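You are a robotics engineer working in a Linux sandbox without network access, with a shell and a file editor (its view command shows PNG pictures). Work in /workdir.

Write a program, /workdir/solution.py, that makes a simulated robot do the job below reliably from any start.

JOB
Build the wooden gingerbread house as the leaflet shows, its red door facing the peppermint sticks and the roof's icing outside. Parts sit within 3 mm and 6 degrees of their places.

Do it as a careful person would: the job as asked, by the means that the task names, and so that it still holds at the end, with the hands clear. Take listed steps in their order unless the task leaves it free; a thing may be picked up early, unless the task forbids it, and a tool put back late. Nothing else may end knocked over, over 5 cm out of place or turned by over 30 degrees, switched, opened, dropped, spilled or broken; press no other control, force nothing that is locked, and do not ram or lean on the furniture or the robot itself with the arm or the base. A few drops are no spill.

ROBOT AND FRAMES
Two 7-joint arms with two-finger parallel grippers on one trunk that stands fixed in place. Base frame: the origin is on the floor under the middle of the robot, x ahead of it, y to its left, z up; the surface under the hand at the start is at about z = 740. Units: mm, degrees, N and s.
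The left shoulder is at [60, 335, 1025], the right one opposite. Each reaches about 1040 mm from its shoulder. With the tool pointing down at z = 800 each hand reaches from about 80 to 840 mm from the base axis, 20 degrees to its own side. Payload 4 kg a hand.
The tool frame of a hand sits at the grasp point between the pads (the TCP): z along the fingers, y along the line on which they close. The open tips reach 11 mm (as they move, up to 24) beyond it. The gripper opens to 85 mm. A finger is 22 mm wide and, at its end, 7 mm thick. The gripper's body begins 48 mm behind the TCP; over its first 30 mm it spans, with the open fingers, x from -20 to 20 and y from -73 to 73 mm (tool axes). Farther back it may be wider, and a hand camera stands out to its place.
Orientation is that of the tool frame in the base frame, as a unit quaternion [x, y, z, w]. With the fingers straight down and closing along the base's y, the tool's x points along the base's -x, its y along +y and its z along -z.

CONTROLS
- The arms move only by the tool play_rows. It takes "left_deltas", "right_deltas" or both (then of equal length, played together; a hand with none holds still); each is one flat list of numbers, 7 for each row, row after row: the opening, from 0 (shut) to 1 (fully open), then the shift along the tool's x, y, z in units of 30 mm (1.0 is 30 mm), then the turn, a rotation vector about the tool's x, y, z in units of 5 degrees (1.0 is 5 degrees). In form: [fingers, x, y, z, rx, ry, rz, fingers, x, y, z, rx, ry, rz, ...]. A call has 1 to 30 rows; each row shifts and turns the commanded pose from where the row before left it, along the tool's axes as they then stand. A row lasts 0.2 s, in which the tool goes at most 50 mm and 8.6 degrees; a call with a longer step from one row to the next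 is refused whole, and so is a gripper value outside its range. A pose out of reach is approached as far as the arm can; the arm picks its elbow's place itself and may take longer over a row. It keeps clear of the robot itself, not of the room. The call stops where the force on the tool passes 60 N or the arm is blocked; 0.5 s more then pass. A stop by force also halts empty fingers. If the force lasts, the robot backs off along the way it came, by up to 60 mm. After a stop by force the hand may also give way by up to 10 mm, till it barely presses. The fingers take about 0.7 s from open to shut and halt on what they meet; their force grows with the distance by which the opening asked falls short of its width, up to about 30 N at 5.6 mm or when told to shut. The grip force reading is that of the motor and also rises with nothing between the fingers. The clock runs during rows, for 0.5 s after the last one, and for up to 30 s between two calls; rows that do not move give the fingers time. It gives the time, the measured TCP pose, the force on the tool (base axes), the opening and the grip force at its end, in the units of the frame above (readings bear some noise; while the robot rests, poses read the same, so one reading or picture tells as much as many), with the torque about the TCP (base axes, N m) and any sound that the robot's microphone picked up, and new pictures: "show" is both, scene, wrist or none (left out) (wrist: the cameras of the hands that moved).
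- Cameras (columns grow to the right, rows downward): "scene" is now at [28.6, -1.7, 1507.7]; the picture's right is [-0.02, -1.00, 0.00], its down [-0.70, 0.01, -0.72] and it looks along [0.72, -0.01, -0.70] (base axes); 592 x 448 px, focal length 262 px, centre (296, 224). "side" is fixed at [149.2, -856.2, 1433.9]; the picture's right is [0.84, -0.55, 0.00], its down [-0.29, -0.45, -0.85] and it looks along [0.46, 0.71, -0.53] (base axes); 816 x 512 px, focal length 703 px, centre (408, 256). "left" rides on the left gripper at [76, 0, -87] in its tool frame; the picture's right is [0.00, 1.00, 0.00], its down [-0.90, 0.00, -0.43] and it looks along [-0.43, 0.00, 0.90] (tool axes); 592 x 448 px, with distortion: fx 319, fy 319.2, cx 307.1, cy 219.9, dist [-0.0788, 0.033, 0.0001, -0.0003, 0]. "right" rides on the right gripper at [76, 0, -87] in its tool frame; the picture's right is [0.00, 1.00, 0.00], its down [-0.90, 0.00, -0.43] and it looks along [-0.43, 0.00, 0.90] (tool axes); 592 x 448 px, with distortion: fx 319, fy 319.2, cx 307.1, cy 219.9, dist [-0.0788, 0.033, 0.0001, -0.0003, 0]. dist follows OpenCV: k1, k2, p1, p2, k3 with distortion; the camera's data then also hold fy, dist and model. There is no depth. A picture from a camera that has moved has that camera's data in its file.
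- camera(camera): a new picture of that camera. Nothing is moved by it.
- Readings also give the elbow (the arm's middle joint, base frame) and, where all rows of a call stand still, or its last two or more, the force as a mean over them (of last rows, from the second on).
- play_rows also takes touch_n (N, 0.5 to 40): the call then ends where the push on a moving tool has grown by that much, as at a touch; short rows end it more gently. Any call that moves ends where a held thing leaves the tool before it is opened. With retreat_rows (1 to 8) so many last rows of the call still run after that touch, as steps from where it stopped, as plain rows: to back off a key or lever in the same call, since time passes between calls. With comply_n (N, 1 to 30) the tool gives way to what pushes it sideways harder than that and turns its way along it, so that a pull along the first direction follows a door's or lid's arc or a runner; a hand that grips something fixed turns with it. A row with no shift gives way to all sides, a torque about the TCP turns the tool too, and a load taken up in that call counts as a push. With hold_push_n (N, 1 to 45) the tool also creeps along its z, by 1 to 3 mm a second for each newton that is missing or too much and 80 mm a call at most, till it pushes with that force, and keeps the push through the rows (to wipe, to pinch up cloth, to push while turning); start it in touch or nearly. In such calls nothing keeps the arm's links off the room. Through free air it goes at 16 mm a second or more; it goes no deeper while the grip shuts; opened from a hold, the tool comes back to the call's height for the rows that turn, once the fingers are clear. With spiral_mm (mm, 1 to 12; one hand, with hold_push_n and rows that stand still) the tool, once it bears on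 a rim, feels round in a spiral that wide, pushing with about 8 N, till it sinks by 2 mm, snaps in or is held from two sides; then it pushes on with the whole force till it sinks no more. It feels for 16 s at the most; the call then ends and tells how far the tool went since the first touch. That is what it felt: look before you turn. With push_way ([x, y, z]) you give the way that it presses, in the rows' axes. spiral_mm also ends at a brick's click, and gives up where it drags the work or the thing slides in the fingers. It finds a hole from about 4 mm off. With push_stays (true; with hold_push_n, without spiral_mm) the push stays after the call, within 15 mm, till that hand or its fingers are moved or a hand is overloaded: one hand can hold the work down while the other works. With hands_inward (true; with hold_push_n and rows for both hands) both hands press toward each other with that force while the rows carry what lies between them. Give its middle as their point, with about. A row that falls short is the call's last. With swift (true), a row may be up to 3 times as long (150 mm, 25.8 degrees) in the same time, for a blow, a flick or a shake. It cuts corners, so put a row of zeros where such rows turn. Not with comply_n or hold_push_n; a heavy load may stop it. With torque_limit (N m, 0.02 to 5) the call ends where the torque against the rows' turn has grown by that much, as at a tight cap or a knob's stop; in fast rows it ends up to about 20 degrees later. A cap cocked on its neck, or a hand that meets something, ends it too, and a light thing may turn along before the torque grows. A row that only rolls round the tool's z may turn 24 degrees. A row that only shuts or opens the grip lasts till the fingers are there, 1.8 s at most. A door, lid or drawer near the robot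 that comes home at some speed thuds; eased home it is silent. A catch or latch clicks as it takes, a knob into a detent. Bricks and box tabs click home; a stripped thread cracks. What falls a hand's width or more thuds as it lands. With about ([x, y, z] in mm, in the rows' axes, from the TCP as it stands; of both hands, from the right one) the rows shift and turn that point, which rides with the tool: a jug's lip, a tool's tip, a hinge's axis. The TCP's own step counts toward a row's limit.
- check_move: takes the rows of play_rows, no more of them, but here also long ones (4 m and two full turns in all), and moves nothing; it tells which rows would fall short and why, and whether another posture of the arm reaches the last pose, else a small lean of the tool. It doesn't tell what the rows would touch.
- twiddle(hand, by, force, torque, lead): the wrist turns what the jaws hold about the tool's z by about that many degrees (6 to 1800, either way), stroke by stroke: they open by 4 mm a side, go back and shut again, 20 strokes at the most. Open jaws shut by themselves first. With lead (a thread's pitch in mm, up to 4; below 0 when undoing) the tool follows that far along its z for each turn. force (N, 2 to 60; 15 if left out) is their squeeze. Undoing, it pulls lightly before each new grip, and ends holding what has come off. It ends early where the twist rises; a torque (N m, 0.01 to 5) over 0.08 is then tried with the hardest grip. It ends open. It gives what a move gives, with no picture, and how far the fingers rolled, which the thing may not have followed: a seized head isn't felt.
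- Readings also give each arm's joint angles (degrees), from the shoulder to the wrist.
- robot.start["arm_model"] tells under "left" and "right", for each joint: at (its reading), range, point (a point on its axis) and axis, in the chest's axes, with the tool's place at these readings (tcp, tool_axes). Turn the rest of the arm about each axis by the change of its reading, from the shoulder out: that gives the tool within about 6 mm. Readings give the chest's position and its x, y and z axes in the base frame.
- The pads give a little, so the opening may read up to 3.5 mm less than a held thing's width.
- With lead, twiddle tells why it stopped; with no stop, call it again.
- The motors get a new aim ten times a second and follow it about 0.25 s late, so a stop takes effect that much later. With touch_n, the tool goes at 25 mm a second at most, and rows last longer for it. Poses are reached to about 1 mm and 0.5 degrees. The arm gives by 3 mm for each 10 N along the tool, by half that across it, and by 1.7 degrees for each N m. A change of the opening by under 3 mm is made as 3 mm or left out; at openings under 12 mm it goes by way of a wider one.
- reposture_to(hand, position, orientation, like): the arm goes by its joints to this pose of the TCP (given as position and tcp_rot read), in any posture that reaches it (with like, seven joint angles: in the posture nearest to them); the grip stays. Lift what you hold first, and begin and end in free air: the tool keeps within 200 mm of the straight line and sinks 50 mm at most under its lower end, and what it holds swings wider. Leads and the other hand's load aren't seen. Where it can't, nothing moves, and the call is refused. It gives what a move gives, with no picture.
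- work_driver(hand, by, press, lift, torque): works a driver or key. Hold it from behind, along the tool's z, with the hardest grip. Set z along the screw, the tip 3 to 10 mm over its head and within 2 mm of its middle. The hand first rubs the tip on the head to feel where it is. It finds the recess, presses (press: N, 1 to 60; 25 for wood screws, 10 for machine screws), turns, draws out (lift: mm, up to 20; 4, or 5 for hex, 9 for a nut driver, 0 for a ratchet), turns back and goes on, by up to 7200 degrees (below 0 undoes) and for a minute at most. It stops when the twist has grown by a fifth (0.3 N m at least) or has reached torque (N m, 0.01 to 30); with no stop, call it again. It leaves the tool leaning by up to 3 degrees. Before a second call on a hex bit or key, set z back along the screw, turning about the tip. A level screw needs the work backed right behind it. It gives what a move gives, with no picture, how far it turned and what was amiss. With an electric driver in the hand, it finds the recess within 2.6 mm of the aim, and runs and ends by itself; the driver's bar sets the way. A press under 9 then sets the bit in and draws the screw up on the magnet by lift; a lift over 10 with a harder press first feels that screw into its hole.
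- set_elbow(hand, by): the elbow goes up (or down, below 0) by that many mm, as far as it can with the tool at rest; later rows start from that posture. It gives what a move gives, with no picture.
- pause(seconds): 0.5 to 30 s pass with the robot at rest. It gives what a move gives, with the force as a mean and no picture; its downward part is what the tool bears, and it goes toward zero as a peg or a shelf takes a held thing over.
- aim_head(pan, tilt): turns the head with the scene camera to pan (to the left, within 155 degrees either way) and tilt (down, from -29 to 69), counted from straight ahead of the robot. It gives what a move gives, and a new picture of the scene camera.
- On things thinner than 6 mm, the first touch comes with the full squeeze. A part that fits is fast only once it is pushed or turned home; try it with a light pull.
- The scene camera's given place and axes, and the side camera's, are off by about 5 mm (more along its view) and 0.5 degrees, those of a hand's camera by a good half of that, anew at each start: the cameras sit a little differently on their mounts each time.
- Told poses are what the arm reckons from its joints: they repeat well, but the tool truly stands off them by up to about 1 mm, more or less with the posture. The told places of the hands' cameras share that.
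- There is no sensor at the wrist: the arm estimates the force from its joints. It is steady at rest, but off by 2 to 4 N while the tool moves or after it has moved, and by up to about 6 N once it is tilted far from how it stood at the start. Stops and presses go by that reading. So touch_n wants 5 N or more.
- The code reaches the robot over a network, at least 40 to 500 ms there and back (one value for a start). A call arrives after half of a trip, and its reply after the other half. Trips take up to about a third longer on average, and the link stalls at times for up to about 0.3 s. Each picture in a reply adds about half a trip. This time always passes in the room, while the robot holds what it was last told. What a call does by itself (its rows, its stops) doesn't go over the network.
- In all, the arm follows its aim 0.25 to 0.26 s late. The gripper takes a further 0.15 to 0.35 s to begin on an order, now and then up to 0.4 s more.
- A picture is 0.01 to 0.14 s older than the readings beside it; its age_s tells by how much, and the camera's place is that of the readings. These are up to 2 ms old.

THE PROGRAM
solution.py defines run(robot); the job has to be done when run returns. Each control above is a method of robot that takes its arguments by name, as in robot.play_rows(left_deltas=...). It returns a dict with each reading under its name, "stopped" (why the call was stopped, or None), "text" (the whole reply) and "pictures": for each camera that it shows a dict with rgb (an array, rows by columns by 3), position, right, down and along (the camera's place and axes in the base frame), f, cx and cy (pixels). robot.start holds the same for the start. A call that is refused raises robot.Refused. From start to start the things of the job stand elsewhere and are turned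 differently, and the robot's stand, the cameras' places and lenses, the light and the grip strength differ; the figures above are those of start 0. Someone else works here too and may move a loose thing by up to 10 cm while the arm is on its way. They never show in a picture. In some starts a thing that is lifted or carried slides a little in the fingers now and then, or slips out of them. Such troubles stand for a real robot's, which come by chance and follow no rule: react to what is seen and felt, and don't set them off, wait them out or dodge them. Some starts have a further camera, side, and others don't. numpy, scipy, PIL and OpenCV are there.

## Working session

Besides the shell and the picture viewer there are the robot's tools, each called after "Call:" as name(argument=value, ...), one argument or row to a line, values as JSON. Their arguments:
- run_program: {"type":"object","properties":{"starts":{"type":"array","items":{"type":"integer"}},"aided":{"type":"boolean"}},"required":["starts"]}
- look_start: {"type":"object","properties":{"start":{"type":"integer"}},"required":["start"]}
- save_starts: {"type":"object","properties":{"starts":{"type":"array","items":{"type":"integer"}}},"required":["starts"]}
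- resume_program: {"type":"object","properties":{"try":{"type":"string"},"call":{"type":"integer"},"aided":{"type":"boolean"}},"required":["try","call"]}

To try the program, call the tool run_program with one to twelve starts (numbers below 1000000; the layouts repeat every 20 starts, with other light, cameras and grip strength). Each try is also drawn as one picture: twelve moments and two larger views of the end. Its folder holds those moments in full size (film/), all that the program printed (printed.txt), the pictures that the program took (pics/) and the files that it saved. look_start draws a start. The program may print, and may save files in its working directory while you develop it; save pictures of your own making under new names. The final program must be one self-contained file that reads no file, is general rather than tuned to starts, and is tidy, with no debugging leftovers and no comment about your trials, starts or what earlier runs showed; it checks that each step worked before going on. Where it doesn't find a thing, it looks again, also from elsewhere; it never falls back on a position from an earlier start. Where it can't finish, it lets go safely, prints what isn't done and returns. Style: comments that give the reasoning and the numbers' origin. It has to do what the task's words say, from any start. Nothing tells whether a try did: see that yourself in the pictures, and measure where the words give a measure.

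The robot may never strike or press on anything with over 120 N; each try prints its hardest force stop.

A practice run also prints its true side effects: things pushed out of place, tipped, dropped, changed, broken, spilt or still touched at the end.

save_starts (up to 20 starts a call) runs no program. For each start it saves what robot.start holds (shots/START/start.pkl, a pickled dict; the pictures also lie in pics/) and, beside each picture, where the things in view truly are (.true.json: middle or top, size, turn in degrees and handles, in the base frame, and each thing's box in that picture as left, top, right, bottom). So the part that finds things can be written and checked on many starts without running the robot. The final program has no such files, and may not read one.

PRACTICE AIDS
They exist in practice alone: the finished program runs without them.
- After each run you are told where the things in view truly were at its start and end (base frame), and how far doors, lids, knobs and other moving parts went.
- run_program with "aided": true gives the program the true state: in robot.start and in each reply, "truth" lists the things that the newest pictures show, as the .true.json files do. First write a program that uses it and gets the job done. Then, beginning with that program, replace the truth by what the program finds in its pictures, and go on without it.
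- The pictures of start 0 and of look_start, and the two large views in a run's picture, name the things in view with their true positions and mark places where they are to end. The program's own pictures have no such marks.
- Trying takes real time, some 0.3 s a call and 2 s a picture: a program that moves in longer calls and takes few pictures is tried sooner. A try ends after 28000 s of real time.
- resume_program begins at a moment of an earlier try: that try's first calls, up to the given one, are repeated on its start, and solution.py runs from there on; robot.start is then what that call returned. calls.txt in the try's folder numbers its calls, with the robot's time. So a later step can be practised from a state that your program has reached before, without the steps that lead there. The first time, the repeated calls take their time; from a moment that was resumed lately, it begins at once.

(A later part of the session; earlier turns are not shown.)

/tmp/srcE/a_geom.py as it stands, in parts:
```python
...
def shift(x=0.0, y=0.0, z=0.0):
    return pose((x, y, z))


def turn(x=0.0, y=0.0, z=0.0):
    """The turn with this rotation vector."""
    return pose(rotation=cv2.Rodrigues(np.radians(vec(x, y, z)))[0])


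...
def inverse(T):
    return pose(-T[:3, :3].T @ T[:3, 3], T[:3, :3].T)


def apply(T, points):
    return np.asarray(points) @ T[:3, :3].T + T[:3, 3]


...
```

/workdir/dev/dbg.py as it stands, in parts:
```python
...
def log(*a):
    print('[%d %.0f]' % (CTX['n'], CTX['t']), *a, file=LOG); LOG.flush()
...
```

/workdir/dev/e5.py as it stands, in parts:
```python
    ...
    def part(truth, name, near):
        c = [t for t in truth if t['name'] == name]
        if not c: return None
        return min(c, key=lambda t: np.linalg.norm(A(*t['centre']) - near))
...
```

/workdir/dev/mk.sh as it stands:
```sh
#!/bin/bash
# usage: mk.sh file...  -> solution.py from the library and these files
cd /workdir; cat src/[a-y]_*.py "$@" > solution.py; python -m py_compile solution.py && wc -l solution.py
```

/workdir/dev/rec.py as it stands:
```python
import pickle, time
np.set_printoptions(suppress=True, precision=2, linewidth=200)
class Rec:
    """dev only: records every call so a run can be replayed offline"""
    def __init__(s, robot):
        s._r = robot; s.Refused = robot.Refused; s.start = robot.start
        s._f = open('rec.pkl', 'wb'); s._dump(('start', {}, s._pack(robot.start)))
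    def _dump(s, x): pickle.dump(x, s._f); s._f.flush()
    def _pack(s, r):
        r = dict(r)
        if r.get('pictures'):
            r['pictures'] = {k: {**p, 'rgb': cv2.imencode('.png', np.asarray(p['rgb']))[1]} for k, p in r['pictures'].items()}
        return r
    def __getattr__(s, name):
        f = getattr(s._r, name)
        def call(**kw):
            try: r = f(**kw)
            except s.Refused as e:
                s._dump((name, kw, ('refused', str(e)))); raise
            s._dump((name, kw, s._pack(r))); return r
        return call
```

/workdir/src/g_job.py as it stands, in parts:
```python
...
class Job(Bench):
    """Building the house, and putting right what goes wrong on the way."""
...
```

Call:
resume_program(
  try="047_start206",
  call=179,
  aided=true,
)

```text
start 206: the program ran to its end; ended at 287 s after 28 calls; force stops 0; side effects: none; picture: runs/052_start206/film.png
truly, at the start (base frame, mm): door gable middle [512.0, 300.0, 825.0], turned -90.0 degrees; window gable middle [564.0, 300.0, 825.0], turned -90.0 degrees; side wall panel middle [464.0, 300.0, 799.0], turned -90.0 degrees; side wall panel middle [414.0, 300.0, 799.0], turned -90.0 degrees; roof panel middle [567.0, -200.0, 801.0], turned -90.0 degrees; roof panel middle [517.0, -200.0, 801.0], turned -90.0 degrees; chimney middle [454.0, -200.0, 792.0], turned -90.0 degrees; fir tree middle [359.0, 340.0, 802.0], turned -90.0 degrees; fir tree middle [359.0, 260.0, 802.0], turned -90.0 degrees; peppermint stick middle [414.0, -145.0, 790.0], turned -90.0 degrees; peppermint stick middle [414.0, -255.0, 790.0], turned -90.0 degrees; red gumdrop middle [359.0, -255.0, 777.0], turned -90.0 degrees; yellow gumdrop middle [359.0, -145.0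, 777.0], turned -90.0 degrees; green gumdrop middle [359.0, -200.0, 777.0], turned -90.0 degrees; slotted block middle [459.0, 300.0, 763.0], turned -90.0 degrees; slotted block middle [459.0, -200.0, 763.0], turned -90.0 degrees
truly, at the end (base frame, mm): door gable middle [433.0, 50.0, 827.0], turned -90.0 degrees; window gable middle [524.0, 50.0, 827.0], turned -90.0 degrees; side wall panel middle [479.0, 100.0, 801.0], turned 180.0 degrees; roof panel middle [480.0, 83.0, 865.0], turned 180.0 degrees; roof panel middle [479.0, 17.0, 865.0], turned 0.0 degrees; chimney middle [454.0, -200.0, 792.0], turned -90.0 degrees; fir tree middle [359.0, 340.0, 802.0], turned -90.0 degrees; fir tree middle [359.0, 260.0, 802.0], turned -90.0 degrees; peppermint stick middle [414.0, -145.0, 790.0], turned -90.0 degrees; peppermint stick middle [414.0, -255.0, 790.0], turned -90.0 degrees; red gumdrop middle [359.0, -255.0, 777.0], turned -90.0 degrees; yellow gumdrop middle [359.0, -145.0, 777.0], turned -90.0 degrees; green gumdrop middle [359.0, -200.0, 777.0], turned -90.0 degrees; snow base middle [449.0, 50.0, 764.0], turned -90.0 degrees; oak pastry board middle [459.0, 50.0, 747.0], turned -90.0 degrees; slotted block middle [459.0, 300.0, 763.0], turned -90.0 degrees
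time 287 calls 28
```

```bash
cd /workdir && grep -v "fit left roof" runs/052_start206/log.txt | sed -n '11,32p' | cut -c1-170; grep "fit left roof" runs/052_start206/log.txt | awk '{print $8,$0}' | sort -r | head -6 | cut -c1-190
```

```text
[0 246]    fit snow base match 1.00 n 584 [ 1.82 -1.12  0.52 -0.24 -0.12  0.11] 
[0 246] MOUNT left [-1.17 -3.12  2.63 -0.06  0.23  0.04] base [449.99  47.91 774.42  -0.01  -0.01   0.07] worst 2.6 [200. 200. 200.]
[0 246] lay_roof right left roof panel
[2 253]    move right   at [ 501.4   79.8 1024.4] err [ 0.28  0.09 -0.4 ] 0.19 w 6.0 q [ 27  36 -20  63   0  72 -42]
[4 254]    fit snow base match 0.99 n 193 [ 0.27  0.29  0.73  0.    0.   -0.03] truth-model [-0.4  -0.46 -1.62] yaw -90.0 tilt 0
[5 255]    move right   at [501.8   80.27 970.  ] err [0.4  0.3  0.26] 0.16 w 6.0 q [ 26  38 -21  70   2  63 -42]
[5 255] look_at_load right
[7 256]    fit snow base match 0.73 n 387 [-0.11  0.14 -0.61 -0.    0.    0.02] truth-model [-0.29 -0.6  -1.01] yaw -90.0 tilt 0
[7 256]    fit snow base match 0.73 n 387 [-0.11  0.14 -0.61 -0.    0.    0.02] truth-model [-0.29 -0.6  -1.01] yaw -90.0 tilt 0
[7 256]    fit snow base match 0.73 n 387 [-0.11  0.14 -0.61 -0.    0.    0.02] truth-model [-0.29 -0.6  -1.01] yaw -90.0 tilt 0
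[7 256]   -> look_at_load 14.254574127994601
[8 259]    move right   at [503.    81.86 962.8 ] err [-0.02  0.09 -0.55] 0.29 w 6.0 q [ 24  42 -22  65   0  69 -40]
[9 261]    move right 6  at [503.4   88.16 938.9 ] err [ 0.36 -0.08 -0.31] 0.40 w 6.0 q [ 25  44 -22  66   0  67 -40]
[10 264]    move right 5 TOUCH at [503.2   92.06 927.4 ] err [ 0.14 -4.01 17.42] 0.35 w 6.0 q [ 26  45 -22  66   0  65 -40]
[11 265]    move right   at [503.1   92.06 927.3 ] err [-0.1  0.  -0.1] 0.58 w 24.0 q [ 26  45 -22  67   1  65 -40]
[12 268]    move right   at [503.    63.76 919.2 ] err [-0.16 -0.86 -0.35] 0.50 w 24.0 q [ 22  44 -22  70   0  64 -38]
[13 269]    move right   at [503.9   61.86 930.8 ] err [-0.2   0.84  1.  ] 0.00 w 24.0 q [ 22  43 -22  70   0  65 -38]
[14 270]    move right   at [503.7   61.06 980.4 ] err [-0.2 -0.8 -0.4] 0.11 w 24.0 q [ 23  41 -22  64  -1  72 -38]
[16 271] verify right left roof panel
[16 271]   -> verify True
[16 271] inspect
[18 275]    move right   at [533.02  51.22 941.76] err [-0.22  0.62  0.95] 0.25 w 85.2 q [ 31  65 -17  21   3 110 -39]
0.93 [16 271]    fit left roof panel match 0.93 n 600 [ 0.58  0.76 -0.2  -0.03 -0.32 -0.07] truth-model [-0.08 -0.18  0.48] yaw 180.0 tilt 50
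0.91 [28 287]    fit left roof panel match 0.91 n 1682 [-0.33  1.34 -0.08  0.1  -0.23 -0.02] truth-model [-0.75 -0.32 -0.2 ] yaw 180.0 tilt 50
0.90 [7 256]    fit left roof panel match 0.90 n 136 [ 0.25  0.06 -1.95  0.17  1.16  0.14] truth-model [ 0.57 -1.23  0.75] yaw 178.0 tilt 16
0.89 [7 256]    fit left roof panel match 0.89 n 135 [0.36 0.05 3.   0.19 1.19 0.16] truth-model [ 0.54 -1.24  0.7 ] yaw 178.0 tilt 16
0.86 [7 256]    fit left roof panel match 0.86 n 134 [ 0.35  0.07  2.84  0.15 -2.03  0.14] truth-model [ 0.76 -1.21  0.81] yaw 178.0 tilt 16
0.84 [7 256]    fit left roof panel match 0.84 n 132 [ 0.33  0.08 -2.02  0.14 -1.96  0.14] truth-model [ 0.91 -1.25  0.97] yaw 178.0 tilt 16
```

```bash
cd /workdir && cat > dev/sag.py <<'EOF'

# ======== dev only: every part hangs lower (and a roof panel askew) than the program believes
RNG = np.random.default_rng(int(time.time() * 1e6) % 2 ** 32)
_take3 = Job.take
def _take4(s, arm, part, grasp):
    if part.state != 'waiting': return _take3(s, arm, part, grasp)
    slide = RNG.uniform(0.3, 1) * dict(gable=20, wall=20, tree=20, roof=19, chimney=16, stick=10, gumdrop=5)[part.kind]
    swing = RNG.uniform(0, 20) if part.kind == 'roof' else 0
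    G = min((shift(z=slide) @ grasp.pose @ shift(z=18) @ turn(y=k * swing) @ shift(z=-18) for k in (1, -1)),
            key=lambda G: abs(apply(inverse(G), part.shape.middle)[0]))
    _take3(s, arm, part, grasp._replace(pose=G))
    part.local, arm.grasp = inverse(grasp.pose) , grasp
    log('SAG', part.name, 'slide %.1f swing %.1f' % (slide, swing))
Job.take = _take4
EOF
dev/mk.sh dev/rec.py dev/dbg.py dev/sag.py
```

```text
2295 solution.py
```

Call:
run_program(
  starts=[206,179,180,195],
  aided=true,
)

```text
start 206: the program ran to its end; ended at 834 s after 602 calls; force stops 0; side effects: none; picture: runs/053_start206/film.png
truly, at the start (base frame, mm): door gable middle [512.0, 300.0, 825.0], turned -90.0 degrees; window gable middle [564.0, 300.0, 825.0], turned -90.0 degrees; side wall panel middle [464.0, 300.0, 799.0], turned -90.0 degrees; side wall panel middle [414.0, 300.0, 799.0], turned -90.0 degrees; roof panel middle [567.0, -200.0, 801.0], turned -90.0 degrees; roof panel middle [517.0, -200.0, 801.0], turned -90.0 degrees; chimney middle [454.0, -200.0, 792.0], turned -90.0 degrees; fir tree middle [359.0, 340.0, 802.0], turned -90.0 degrees; fir tree middle [359.0, 260.0, 802.0], turned -90.0 degrees; peppermint stick middle [414.0, -145.0, 790.0], turned -90.0 degrees; peppermint stick middle [414.0, -255.0, 790.0], turned -90.0 degrees; red gumdrop middle [359.0, -255.0, 777.0], turned -90.0 degrees; yellow gumdrop middle [359.0, -145.0, 777.0], turned -90.0 degrees; green gumdrop middle [359.0, -200.0, 777.0], turned -90.0 degrees; slotted block middle [459.0, 300.0, 763.0], turned -90.0 degrees; slotted block middle [459.0, -200.0, 763.0], turned -90.0 degrees
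truly, at the end (base frame, mm): door gable middle [432.0, 50.0, 827.0], turned -90.0 degrees; window gable middle [525.0, 50.0, 827.0], turned -90.0 degrees; side wall panel middle [479.0, 0.0, 801.0], turned -180.0 degrees; side wall panel middle [479.0, 100.0, 801.0], turned -180.0 degrees; roof panel middle [480.0, 83.0, 865.0], turned -180.0 degrees; roof panel middle [479.0, 17.0, 865.0], turned 0.0 degrees; chimney middle [479.0, 50.0, 902.0], turned -90.0 degrees; fir tree middle [427.0, -48.0, 804.0], turned -90.0 degrees; fir tree middle [427.0, 148.0, 804.0], turned -90.0 degrees; peppermint stick middle [402.0, 82.0, 792.0], turned -1.0 degrees; peppermint stick middle [402.0, 18.0, 792.0], turned 0.0 degrees; red gumdrop middle [373.0, 130.0, 779.0], turned -29.0 degrees; yellow gumdrop middle [369.0, 50.0, 779.0], turned 0.0 degrees; green gumdrop middle [373.0, -30.0, 779.0], turned 15.0 degrees; slotted block middle [459.0, 300.0, 763.0], turned -90.0 degrees; slotted block middle [459.0, -200.0, 763.0], turned -90.0 degrees
The house is built.
time 834 calls 602

start 179: the program ran to its end; ended at 1016 s after 709 calls; force stops 0; side effects: none; picture: runs/053_start179/film.png
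truly, at the start (base frame, mm): door gable middle [462.0, 150.0, 825.0], turned -90.0 degrees; window gable middle [514.0, 150.0, 825.0], turned -90.0 degrees; side wall panel middle [414.0, 150.0, 799.0], turned -90.0 degrees; side wall panel middle [364.0, 150.0, 799.0], turned -90.0 degrees; roof panel middle [517.0, -350.0, 801.0], turned -90.0 degrees; roof panel middle [467.0, -350.0, 801.0], turned -90.0 degrees; chimney middle [404.0, -350.0, 792.0], turned -90.0 degrees; fir tree middle [309.0, 190.0, 802.0], turned -90.0 degrees; fir tree middle [309.0, 110.0, 802.0], turned -90.0 degrees; peppermint stick middle [364.0, -295.0, 790.0], turned -90.0 degrees; peppermint stick middle [364.0, -405.0, 790.0], turned -90.0 degrees; red gumdrop middle [309.0, -405.0, 777.0], turned -90.0 degrees; yellow gumdrop middle [309.0, -295.0, 777.0], turned -90.0 degrees; green gumdrop middle [309.0, -350.0, 777.0], turned -90.0 degrees; slotted block middle [409.0, -350.0, 763.0], turned -90.0 degrees; snow base middle [399.0, -100.0, 764.0], turned -90.0 degrees
truly, at the end (base frame, mm): door gable middle [381.0, -99.0, 827.0], turned -90.0 degrees; window gable middle [474.0, -99.0, 827.0], turned 90.0 degrees; side wall panel middle [428.0, -149.0, 801.0], turned 180.0 degrees; side wall panel middle [428.0, -50.0, 801.0], turned 180.0 degrees; roof panel middle [429.0, -66.0, 865.0], turned 180.0 degrees; roof panel middle [427.0, -132.0, 865.0], turned 0.0 degrees; chimney middle [428.0, -99.0, 902.0], turned -90.0 degrees; fir tree middle [376.0, -197.0, 804.0], turned -90.0 degrees; fir tree middle [377.0, -1.0, 804.0], turned -90.0 degrees; peppermint stick middle [351.0, -67.0, 792.0], turned -1.0 degrees; peppermint stick middle [351.0, -131.0, 792.0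], turned -1.0 degrees; red gumdrop middle [323.0, -19.0, 779.0], turned -31.0 degrees; yellow gumdrop middle [318.0, -98.0, 779.0], turned 0.0 degrees; green gumdrop middle [322.0, -179.0, 779.0], turned 15.0 degrees; slotted block middle [409.0, -350.0, 763.0], turned -90.0 degrees; slotted block middle [409.0, 150.0, 763.0], turned -90.0 degrees
the window gable does not sit in its place; trying again
The house is built.
time 1016 calls 709

start 180: the program ran to its end; ended at 818 s after 554 calls; force stops 0; side effects: none; picture: runs/053_start180/film.png
truly, at the start (base frame, mm): door gable middle [562.0, 250.0, 825.0], turned -90.0 degrees; window gable middle [614.0, 250.0, 825.0], turned -90.0 degrees; side wall panel middle [514.0, 250.0, 799.0], turned -90.0 degrees; side wall panel middle [464.0, 250.0, 799.0], turned -90.0 degrees; roof panel middle [617.0, -250.0, 801.0], turned -90.0 degrees; roof panel middle [567.0, -250.0, 801.0], turned -90.0 degrees; chimney middle [504.0, -250.0, 792.0], turned -90.0 degrees; fir tree middle [409.0, 290.0, 802.0], turned -90.0 degrees; fir tree middle [409.0, 210.0, 802.0], turned -90.0 degrees; peppermint stick middle [464.0, -195.0, 790.0], turned -90.0 degrees; peppermint stick middle [464.0, -305.0, 790.0], turned -90.0 degrees; red gumdrop middle [409.0, -305.0, 777.0], turned -90.0 degrees; yellow gumdrop middle [409.0, -195.0, 777.0], turned -90.0 degrees; green gumdrop middle [409.0, -250.0, 777.0], turned -90.0 degrees; slotted block middle [509.0, -250.0, 763.0], turned -90.0 degrees; slotted block middle [509.0, 250.0, 763.0], turned -90.0 degrees
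truly, at the end (base frame, mm): door gable middle [482.0, 1.0, 827.0], turned -90.0 degrees; window gable middle [574.0, 1.0, 827.0], turned -90.0 degrees; side wall panel middle [529.0, -49.0, 801.0], turned 180.0 degrees; side wall panel middle [529.0, 50.0, 801.0], turned 180.0 degrees; roof panel middle [530.0, 34.0, 865.0], turned 180.0 degrees; roof panel middle [528.0, -32.0, 865.0], turned 0.0 degrees; chimney middle [529.0, 1.0, 902.0], turned -90.0 degrees; fir tree middle [477.0, -98.0, 804.0], turned -90.0 degrees; fir tree middle [477.0, 99.0, 804.0], turned -90.0 degrees; peppermint stick middle [452.0, 32.0, 792.0], turned 0.0 degrees; peppermint stick middle [451.0, -32.0, 792.0], turned 0.0 degrees; red gumdrop middle [423.0, 80.0, 779.0], turned -30.0 degrees; yellow gumdrop middle [419.0, 1.0, 779.0], turned 0.0 degrees; green gumdrop middle [423.0, -79.0, 779.0], turned 15.0 degrees; slotted block middle [508.0, 250.0, 763.0], turned -90.0 degrees; slotted block middle [509.0, -250.0, 763.0], turned -90.0 degrees
The house is built.
time 818 calls 554

start 195: the program ran to its end; ended at 1643 s after 879 calls; force stops 0; side effects: none; picture: runs/053_start195/film.png
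truly, at the start (base frame, mm): door gable middle [562.0, 350.0, 825.0], turned -90.0 degrees; window gable middle [614.0, 350.0, 825.0], turned -90.0 degrees; side wall panel middle [514.0, 350.0, 799.0], turned -90.0 degrees; side wall panel middle [464.0, 350.0, 799.0], turned -90.0 degrees; roof panel middle [617.0, -150.0, 801.0], turned -90.0 degrees; roof panel middle [567.0, -150.0, 801.0], turned -90.0 degrees; chimney middle [504.0, -150.0, 792.0], turned -90.0 degrees; fir tree middle [409.0, 390.0, 802.0], turned -90.0 degrees; fir tree middle [409.0, 310.0, 802.0], turned -90.0 degrees; peppermint stick middle [464.0, -95.0, 790.0], turned -90.0 degrees; peppermint stick middle [464.0, -205.0, 790.0], turned -90.0 degrees; red gumdrop middle [409.0, -205.0, 777.0], turned -90.0 degrees; yellow gumdrop middle [409.0, -95.0, 777.0], turned -90.0 degrees; green gumdrop middle [409.0, -150.0, 777.0], turned -90.0 degrees; slotted block middle [509.0, 350.0, 763.0], turned -90.0 degrees; slotted block middle [509.0, -150.0, 763.0], turned -90.0 degrees
truly, at the end (base frame, mm): door gable middle [482.0, 101.0, 827.0], turned -90.0 degrees; window gable middle [575.0, 101.0, 827.0], turned 90.0 degrees; side wall panel middle [529.0, 50.0, 801.0], turned -180.0 degrees; side wall panel middle [528.0, 150.0, 801.0], turned -180.0 degrees; roof panel middle [530.0, 134.0, 865.0], turned -180.0 degrees; roof panel middle [529.0, 68.0, 865.0], turned 0.0 degrees; chimney middle [530.0, 101.0, 902.0], turned -90.0 degrees; fir tree middle [477.0, 2.0, 804.0], turned -90.0 degrees; fir tree middle [476.0, 198.0, 804.0], turned -90.0 degrees; peppermint stick middle [451.0, 133.0, 792.0], turned 0.0 degrees; peppermint stick middle [451.0, 68.0, 792.0], turned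 0.0 degrees; red gumdrop middle [422.0, 180.0, 779.0], turned -30.0 degrees; yellow gumdrop middle [419.0, 101.0, 779.0], turned 0.0 degrees; green gumdrop middle [423.0, 21.0, 779.0], turned 15.0 degrees; slotted block middle [509.0, -150.0, 763.0], turned -90.0 degrees; slotted block middle [509.0, 350.0, 763.0], turned -90.0 degrees
the window gable does not go into its hole; trying again
the window gable has moved in the fingers; trying again
the window gable has moved in the fingers; trying again
The house is built.
time 1642 calls 879
```

```bash
cd /workdir; ls; ls keep; cat dev/mk.sh; wc -l src/*; for s in 179 195; do echo == $s; cut -c1-220 runs/053_start$s/printed.txt | head -40; done
```

```text
__pycache__
dev
keep
pics
runs
shots
solution.py
src
start0
v
solution_022.py
solution_036.py
solution_045.py
src_022
src_036
src_045
#!/bin/bash
# usage: mk.sh file...  -> solution.py from the library and these files
cd /workdir; cat src/[a-y]_*.py "$@" > solution.py; python -m py_compile solution.py && wc -l solution.py
    79 src/a_geom.py
   346 src/b_models.py
   387 src/c_vision.py
   197 src/d_kit.py
   232 src/e_arm.py
   342 src/f_job.py
   561 src/g_job.py
  2144 total
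== 179
the window gable does not sit in its place; trying again
The house is built.
time 1016 calls 709
== 195
the window gable does not go into its hole; trying again
the window gable has moved in the fingers; trying again
the window gable has moved in the fingers; trying again
The house is built.
time 1642 calls 879
```

```bash
cd /workdir; cat src/f_job.py
```

```text
# ---------------------------------------------------------------- the bench

GOOD_MATCH = 0.6    # share of edges found: 0.7 to 0.95 where a body is, under 0.4 where it isn't
ROOM = 22.0         # kept free around what is carried; it may have slid 18 mm down the fingers
# Kept free besides over other parts, which the lightest catch would topple. A plate can slide 10 mm farther before
# it leaves the fingers; a roof panel is held beside its middle, so it swings too, and a corner sinks 1.5 mm a degree.
SAG = dict(gable=10, wall=10, tree=10, roof=32)


def lifted(T, height):
    return shift(z=height) @ T


def strides(way, length):
    """Points along a straight way, from its start to its end, at most `length` apart."""
    return np.linspace(0, way, int(np.linalg.norm(way) / length) + 2)


class Bench:
    """The two arms and the kit: getting about without touching anything, and keeping track of things."""

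    def __init__(self, robot):
        self.robot = robot
        self.left, self.right = self.arms = [Arm(robot, name) for name in ('left', 'right')]
        self.kit = Kit(shift(500, 0, BASE_Z))
        self.random = np.random.default_rng(0)

    def other(self, arm):
        return self.right if arm is self.left else self.left

    def arm_for(self, point):
        """The arm on this point's side, at ease, once the other is out of its way."""
        arm = self.left if point[1] > self.kit.board.pose[1, 3] else self.right
        self.park(self.other(arm))
        if arm.is_wound_up:
            self.park(arm)
        return arm

    # ------------------------------------------------------------ getting about

    def gap(self, arm, tool, limit, opening, apart_from=()):
        """How near the hand would come to anything but its load, with the tool at this pose."""
        others = [b for b in (*self.kit.bodies, self.other(arm).hand) if b not in (arm.load, *apart_from)]
        limit = clearance(gripper(round(opening)), tool, others, limit)
        # The house stands only by its own weight, and the lightest brush would put it out of true.
        house = [b for b in others if b.parent is self.kit.base]
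        return clearance(knuckles(round(opening)), tool, house, limit + 6) - 6

    def open_above(self, arm, tool, room, opening):
        """Whether the hand has this much room at this pose, and on its way down to it."""
        return all(self.gap(arm, lifted(tool, height), room, opening) >= room for height in (0, 25, 50, 90, 140))

    def relief(self, sag=0):
        """A map of the heights that a hand has to stay above, in cells of 4 mm; gives its look-up and its top."""
        corner = self.kit.base.pose[:2, 3] - 800

        def cells(points):
            return tuple(np.clip((points[:, :2] - corner) / 4, 0, 399).astype(int).T)

        heights = np.full((400, 400), self.kit.base.pose[2, 3], np.float32)
        for part in self.kit.parts:
            if part.state not in ('held', 'lost'):
                points = apply(part.pose, np.vstack([part.shape.frame, part.shape.skin[0]]))
                np.maximum.at(heights, cells(points), points[:, 2] + sag)
        heights = cv2.dilate(heights, cv2.getStructuringElement(cv2.MORPH_ELLIPSE, (9, 9)))
        return lambda points: heights[cells(points)] + ROOM, heights.max() + ROOM

    def step_clear(self, arm):
        """Steps aside if the hand or its load would come near something on its way up, such as a gable's hook."""
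        others = [body for body in self.kit.bodies if body is not arm.load]

        def room(aside):
            ways = [aside / 2 + 5 * UP, *(aside + height * UP for height in range(10, 150, 10))]
            gap = min(self.gap(arm, pose(way) @ arm.at, 10, arm.width) for way in ways)
            if arm.load:
                gap = min(clearance(arm.load.shape, pose(way) @ arm.load.pose, others, gap) for way in ways)
            return gap

        if room(np.zeros(3)) < 5:
            asides = [vec(x, y, 0) for length in (15, 35, 60) for x, y in circle(0, 0, length, 8)]
            aside = max([np.zeros(3), *asides], key=lambda aside: room(aside) - np.linalg.norm(aside) / 20)
            arm.move(pose(aside + 10 * UP) @ arm.at, step=7)

    def routes(self, arm, goal):
        """Ways to the goal, the best first: straight up, across, and straight down.

        An empty hand crosses above everything. A part is carried as low as there is room, in a bow
        round what stands in the way, so that it has not far to fall if it slips.
        """
        relief, top = self.relief(SAG.get(arm.load.kind, 0) if arm.load else 0)
        outline = gripper(round(max(arm.opening, arm.width))).frame
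        if arm.load:
            outline = np.vstack([outline, apply(arm.load.local, arm.load.shape.frame)])
        line = arm.between(arm.at, goal, 25, 7.5) if arm.load else arm.between(arm.at, goal)
        across = np.cross(UP, goal[:3, 3] - arm.at[:3, 3])
        rated = []
        for bow in (0, 0.15, -0.15, 0.3, -0.3) if arm.load else (0,):
            poses = [pose(across * bow * np.sin(np.pi * s)) @ T for s, T in zip(np.linspace(0, 1, len(line)), line)]
            needs = vec(*(T[2, 3] + ((relief(p) if arm.load else top) - p[:, 2]).max()
                          for T in poses for p in [apply(T, outline)]))
            needs = np.max([needs, np.r_[arm.at[2, 3], needs[:-1]], np.r_[needs[1:], goal[2, 3]]], axis=0)
            heights = np.minimum(np.maximum.accumulate(needs), np.maximum.accumulate(needs[::-1])[::-1])
            # It stays over the board, well away from the table's edge and the leaflet.
            astray = max(abs(apply(inverse(self.kit.board.pose), T[:3, 3])[0]) for T in poses) - 125
            rated.append((-heights.mean() - 30 * abs(bow) - 3 * max(astray, 0),
                          [lifted(T, height - T[2, 3]) for T, height in zip(poses, heights)] + [goal]))
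        return ranked(rated)

    def try_travel(self, arm, goal, stay_high=False, then=(), at_ease=True):
        """Goes to the goal, or to above it, if the arm can get there and on through the poses `then`."""
        self.step_clear(arm)
        other = self.other(arm)
        obstacles = [body for body in (other.hand, other.load, self.kit.backdrop) if body]
        hand = gripper(round(max(arm.opening, arm.width)))
        least = min(12, clearance(hand, arm.at, obstacles, 13) - 1)
        for waypoints in self.routes(arm, goal):
            if (all(clearance(hand, T, obstacles, 12) >= least for T in arm.steps(waypoints, 50, 20))
                    and arm.can_follow(waypoints, then, at_ease)):
                # A part that slips from a slow hand doesn't roll far.
                arm.move(*waypoints[:-1] if stay_high else waypoints, step=22 if arm.load else 40)
                return True
        return False

    def travel(self, arm, goal, stay_high=False):
        """Like try_travel, but if need be it starts afresh from the easy posture, and at last puts up with strain."""
        if not self.try_travel(arm, goal, stay_high):
            arm.is_wound_up = True
            self.park(arm)
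            if not any(self.try_travel(arm, goal, stay_high, at_ease=at_ease) for at_ease in (True, False)):
                raise Trouble('the %s hand cannot get there' % arm.name)

    def park(self, arm):
        """Beside the base, higher than any part, where neither the other arm nor the head's view is hindered.

        Over many moves the joints drift from their easy posture; here they are brought back to it.
        """
        rest = self.kit.board.pose @ hand_pose((20, arm.side * 310, 260), arm.side * 90)
        with contextlib.suppress(Shortfall):
            if apart(arm.at, rest)[0] > 10:
                self.try_travel(arm, rest)
        if apart(arm.at, rest)[0] > 10:
            arm.is_wound_up = True
            with contextlib.suppress(Shortfall):
                arm.move(lifted(arm.at, max(0, rest[2, 3] + 40 - arm.at[2, 3])))
            if arm.at[2, 3] < self.relief()[1] + 20:
                arm.read(self.robot.set_elbow(hand=arm.name, by=60))
                raise Trouble('the %s hand cannot rise clear of the parts' % arm.name)
        if arm.is_wound_up:
            with contextlib.suppress(self.robot.Refused):       # with a load it may find no way
                arm.reposture(rest)
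        if apart(arm.at, rest)[0] > 10 and not self.try_travel(arm, rest, at_ease=False):
            raise Trouble('the %s hand cannot get out of the way' % arm.name)

    # ------------------------------------------------------------ looking

    def look(self, arm):
        view = arm.look()
        view.hands = [Body('hand', each.hand.shape, each.at) for each in self.arms]
        return view

    def look_from(self, arm, yaw, target, distances, part=None):
        """A view of the target from one side, as close and as low as there is room; None if there is none."""
        arm.opening = 85
        obstacles = [b for b in (*self.kit.bodies, self.other(arm).hand) if b is not part]
        for distance, lean in itertools.product(distances, (20, 0)):
            tool = hand_pose((0, 0, 0), yaw) @ turn(y=-lean)
            tool = pose(target - apply(tool @ Arm.CAMERA, (0, 0, distance))) @ tool
            sight = np.linspace(apply(tool, Arm.CAMERA[:3, 3]), target, 100)[:-8]
            if part and any(b.shape.gap(apply(inverse(b.pose), sight), 1) < 0 for b in obstacles):
                continue
            if self.open_above(arm, tool, 25, 85) and self.try_travel(arm, tool):
                return self.look(arm)
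        return None

    def look_round(self, arm, target, distances, part=None, count=3):
        """Views of the target from `count` sides, if there are so many; with a part, from sides that don't hide it."""
        yaws = [arm.side * yaw for yaw in (0, 90, 180, 270)]
        if arm.outward_yaw(arm.at) > 135:
            yaws[:3] = yaws[2::-1]
        views = (self.look_from(arm, yaw, target, distances, part) for yaw in yaws)
        views = list(itertools.islice(filter(None, views), count))
        if not views:
            arm.is_wound_up = True
            raise Trouble('the %s hand finds nowhere to look from' % arm.name)
        return views

    # ------------------------------------------------------------ finding the kit

    def lay_out(self, where):
        """Sets the model of the kit up round a base at this pose."""
        self.kit = Kit(where)
        for arm in self.arms:
            arm.backdrop = self.kit.backdrop

    def find_base(self, pictures):
        """Finds the base, to some 20 mm, in the first of these pictures that shows it."""
        for picture in pictures.values():
            view, base = View(picture), Body('snow base', self.kit.base.shape, shift(500, 0, BASE_Z))
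            view.hands = [arm.hand for arm in self.arms]
            sweep(view, base, [], 300, range(-40, 41, 20), 20)
            if sweep(view, base, [], 24, range(-15, 16, 3), 4) > 0.8:
                return self.lay_out(base.pose)
        raise Trouble('the snow base is not to be seen')

    def calibrate(self, arm, agreed=None):
        """Shows the empty base to the hand's camera from four sides, one of them aslant."""
        base, sightings = self.kit.base, []
        arm.opening = 50
        for yaw, lean, height in ((90, -30, 80), (180, 0, 100), (90, 0, 100), (0, 0, 100)):
            self.travel(arm, base.pose @ hand_pose((0, 0, height), arm.side * yaw, (arm.side * lean, 0)) @ shift(20))
            view = self.look(arm)
            level = base.pose
            fit = self.follow(base, view, tilt=0.5)
            sightings.append((view, base.pose, fit.information))
            # A ring on the base's white top gives the camera's colour cast.
            white_ring = apply(base.pose, np.insert(circle(0, 0, 65), 2, 0, 1))
            snow = np.median(view.sample(view.project(white_ring), view.raw), 0)
            base.put(pose(base.pose[:3, 3], level[:3, :3]), None)
        if calibrate(arm, base, sightings) > 6:
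            raise Trouble('the snow base was moved while the %s camera was looking at it' % arm.name)
        arm.white = 200 * snow / snow.mean()
        # The two arms' told poses differ by a few mm; the second is made to agree with the first.
        if agreed is not None and apart(agreed, base.pose)[0] < 6:
            arm.world = agreed @ inverse(base.pose)
            base.put(agreed, None)

    def follow(self, holder, view, tilt=0.01):
        """Corrects the pose of the base or a block, which stay level, from a hand's view; gives the fit.

        A pose that is off along one axis still explains the edges that run that way. So unless
        a fit is plainly right, the holder is also sought nearby and far off, and the best fit counts.
        """
        before, parts, rated = holder.pose, self.kit.on(holder), []
        # The white base is plain to see by itself, whatever has befallen the house; a block is told by its parts too.
        riders = [] if holder is self.kit.base else parts

        def fitted(riders):
            fit = Fit(holder, [view], self.kit.bodies, (4, 4, 3, tilt, tilt, 2), riders=riders, reaches=(12, 6, 3))
            return fit if fit.count > 60 else None

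        for sweeps in ([], [(24, range(-6, 7, 3), 4)], [(120, range(-30, 31, 10), 12), (16, range(-8, 9, 2), 4)]):
            holder.put(before, None)
            for span, turns, step in sweeps:
                sweep(view, holder, parts, span, turns, step)
            if fit := fitted(riders):
                if fit.match > 0.78:
                    return fit
                rated.append((fit.match, (fit, holder.pose)))
        for fit, T in ranked(rated)[:1]:
            holder.put(T, None)
            # A move takes more proof than a stay. Where a part has left its hole, the bare block still fits.
            if fit.match > (0.5 if apart(before, T)[0] < 3 else 0.68) or (fit := fitted([])) and fit.match > 0.7:
                return fit
        holder.put(before, None)
        raise Trouble('the %s is not where it was' % holder.name)

    def go_over(self, arm, holder, goal):
        """Travels to above goal() and looks, till the holder has stayed where it was expected."""
        for _ in range(4):
            self.travel(arm, goal(), stay_high=True)
            before, view = holder.pose, self.look(arm)
            try:
                self.follow(holder, view)
                if apart(before, holder.pose)[0] < 10:
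                    return view
            except Trouble:     # from higher up, all the ground over which it can have moved is in view
                arm.move(lifted(arm.at, max(0, holder.pose[2, 3] + 320 - arm.at[2, 3])))
                self.follow(holder, self.look(arm))
        raise Trouble('the %s keeps moving' % holder.name)

    # ------------------------------------------------------------ finding parts

    def pinpoint(self, part, views):
        """Corrects the pose of a part that is roughly known; gives whether the views show it."""
        before = part.pose
        fit = best_fit(part, views, self.kit.bodies, [before])
        if fit.match < 0.7 or part.state == 'loose':
            cells = apply(before, part.shape.middle) + np.mgrid[-40:41:4, -40:41:4, -40:41:4].reshape(3, -1).T
            fit = locate(part, views, self.kit.bodies, cells, [part.pose])
        # The fingers tell that a held part is there, and hide much of it.
        if fit.match > (0.3 if part.state == 'held' and part.off(before)[0] < 5 else 0.5) and fit.count > 30:
            return True
        part.put(before, part.parent)
        return False

    def close_views(self, arm, part):
        return self.look_round(arm, part.middle, (180, 230, 290, 350), part)

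    def look_closely(self, part, views):
        """Pinpoints a part that is loose, or may be."""
        part.put(part.pose, None)
        part.state = 'loose'
        part.is_pinpointed = self.pinpoint(part, views)
        if not part.is_pinpointed:
            part.state = 'lost'
        return part.is_pinpointed

    def find(self, part):
        """Searches for a part: round where it was last, then over the whole board and the table about it."""
        board = self.kit.board.pose
        last = np.r_[part.middle[:2], board[2, 3]]
        spots = [apply(board, (x, y, 0)) for x in (-40, 140) for y in (-480, -240, 0, 240, 480)]
        for spot in [last, *sorted(spots, key=lambda spot: np.linalg.norm(spot - last))]:
            arm = self.arm_for(spot)
            try:
                views = self.look_round(arm, spot, (340, 400))
            except Trouble:
                continue
            # The fall may have shifted the holder on which it landed.
            with contextlib.suppress(Trouble):
                self.follow(min(self.kit.holders, key=lambda holder: np.linalg.norm(holder.middle - spot)), views[0])
            cells = spot + np.mgrid[-200:201:5, -200:201:5, -12:150:5].reshape(3, -1).T
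            for _ in range(3):
                fit = locate(part, views, self.kit.bodies, cells)
                seen = part.middle
                resting = -13 < clearance(part.shape, part.pose, self.kit.bodies, 12) < 12
                is_likely = fit.match > 0.4 and fit.count > 30 and resting
                if is_likely and self.look_closely(part, self.close_views(self.arm_for(seen), part)):
                    return
                cells = cells[np.linalg.norm(cells - seen, axis=1) > part.shape.radius]
        raise Failure('the %s is nowhere on the table' % part.name)

    def seems_home(self, part, views):
        """Whether these views show a waiting or placed part in its hole, or too little of it to tell otherwise."""
        home = part.pose
        fit = Fit(part, views, self.kit.bodies, (1.5, 1.5, 1.5, 2, 2, 2), home @ pose(part.shape.middle))
        mm, degrees = part.off(home)
        part.put(home, part.parent)
        return fit.match > 0.55 and mm < 2.2 and degrees < 4 or fit.count < 12 * len(views)

    def verify(self, arm, part, views):
        """Whether a part is in its hole, by a close look if these views leave a doubt; if not, it is loose or lost."""
        if self.seems_home(part, views) or self.seems_home(part, views := self.close_views(arm, part)):
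            return True
        holder, local, state, home = part.parent, part.local, part.state, part.pose
        seen = self.look_closely(part, views)
        mm, degrees = part.off(home)
        if seen and (mm < 2.6 and degrees < 5.2 or state == 'waiting' and mm < 7 and degrees < 8):
            part.parent, part.local, part.state = holder, local, state
        return part.state == state
```

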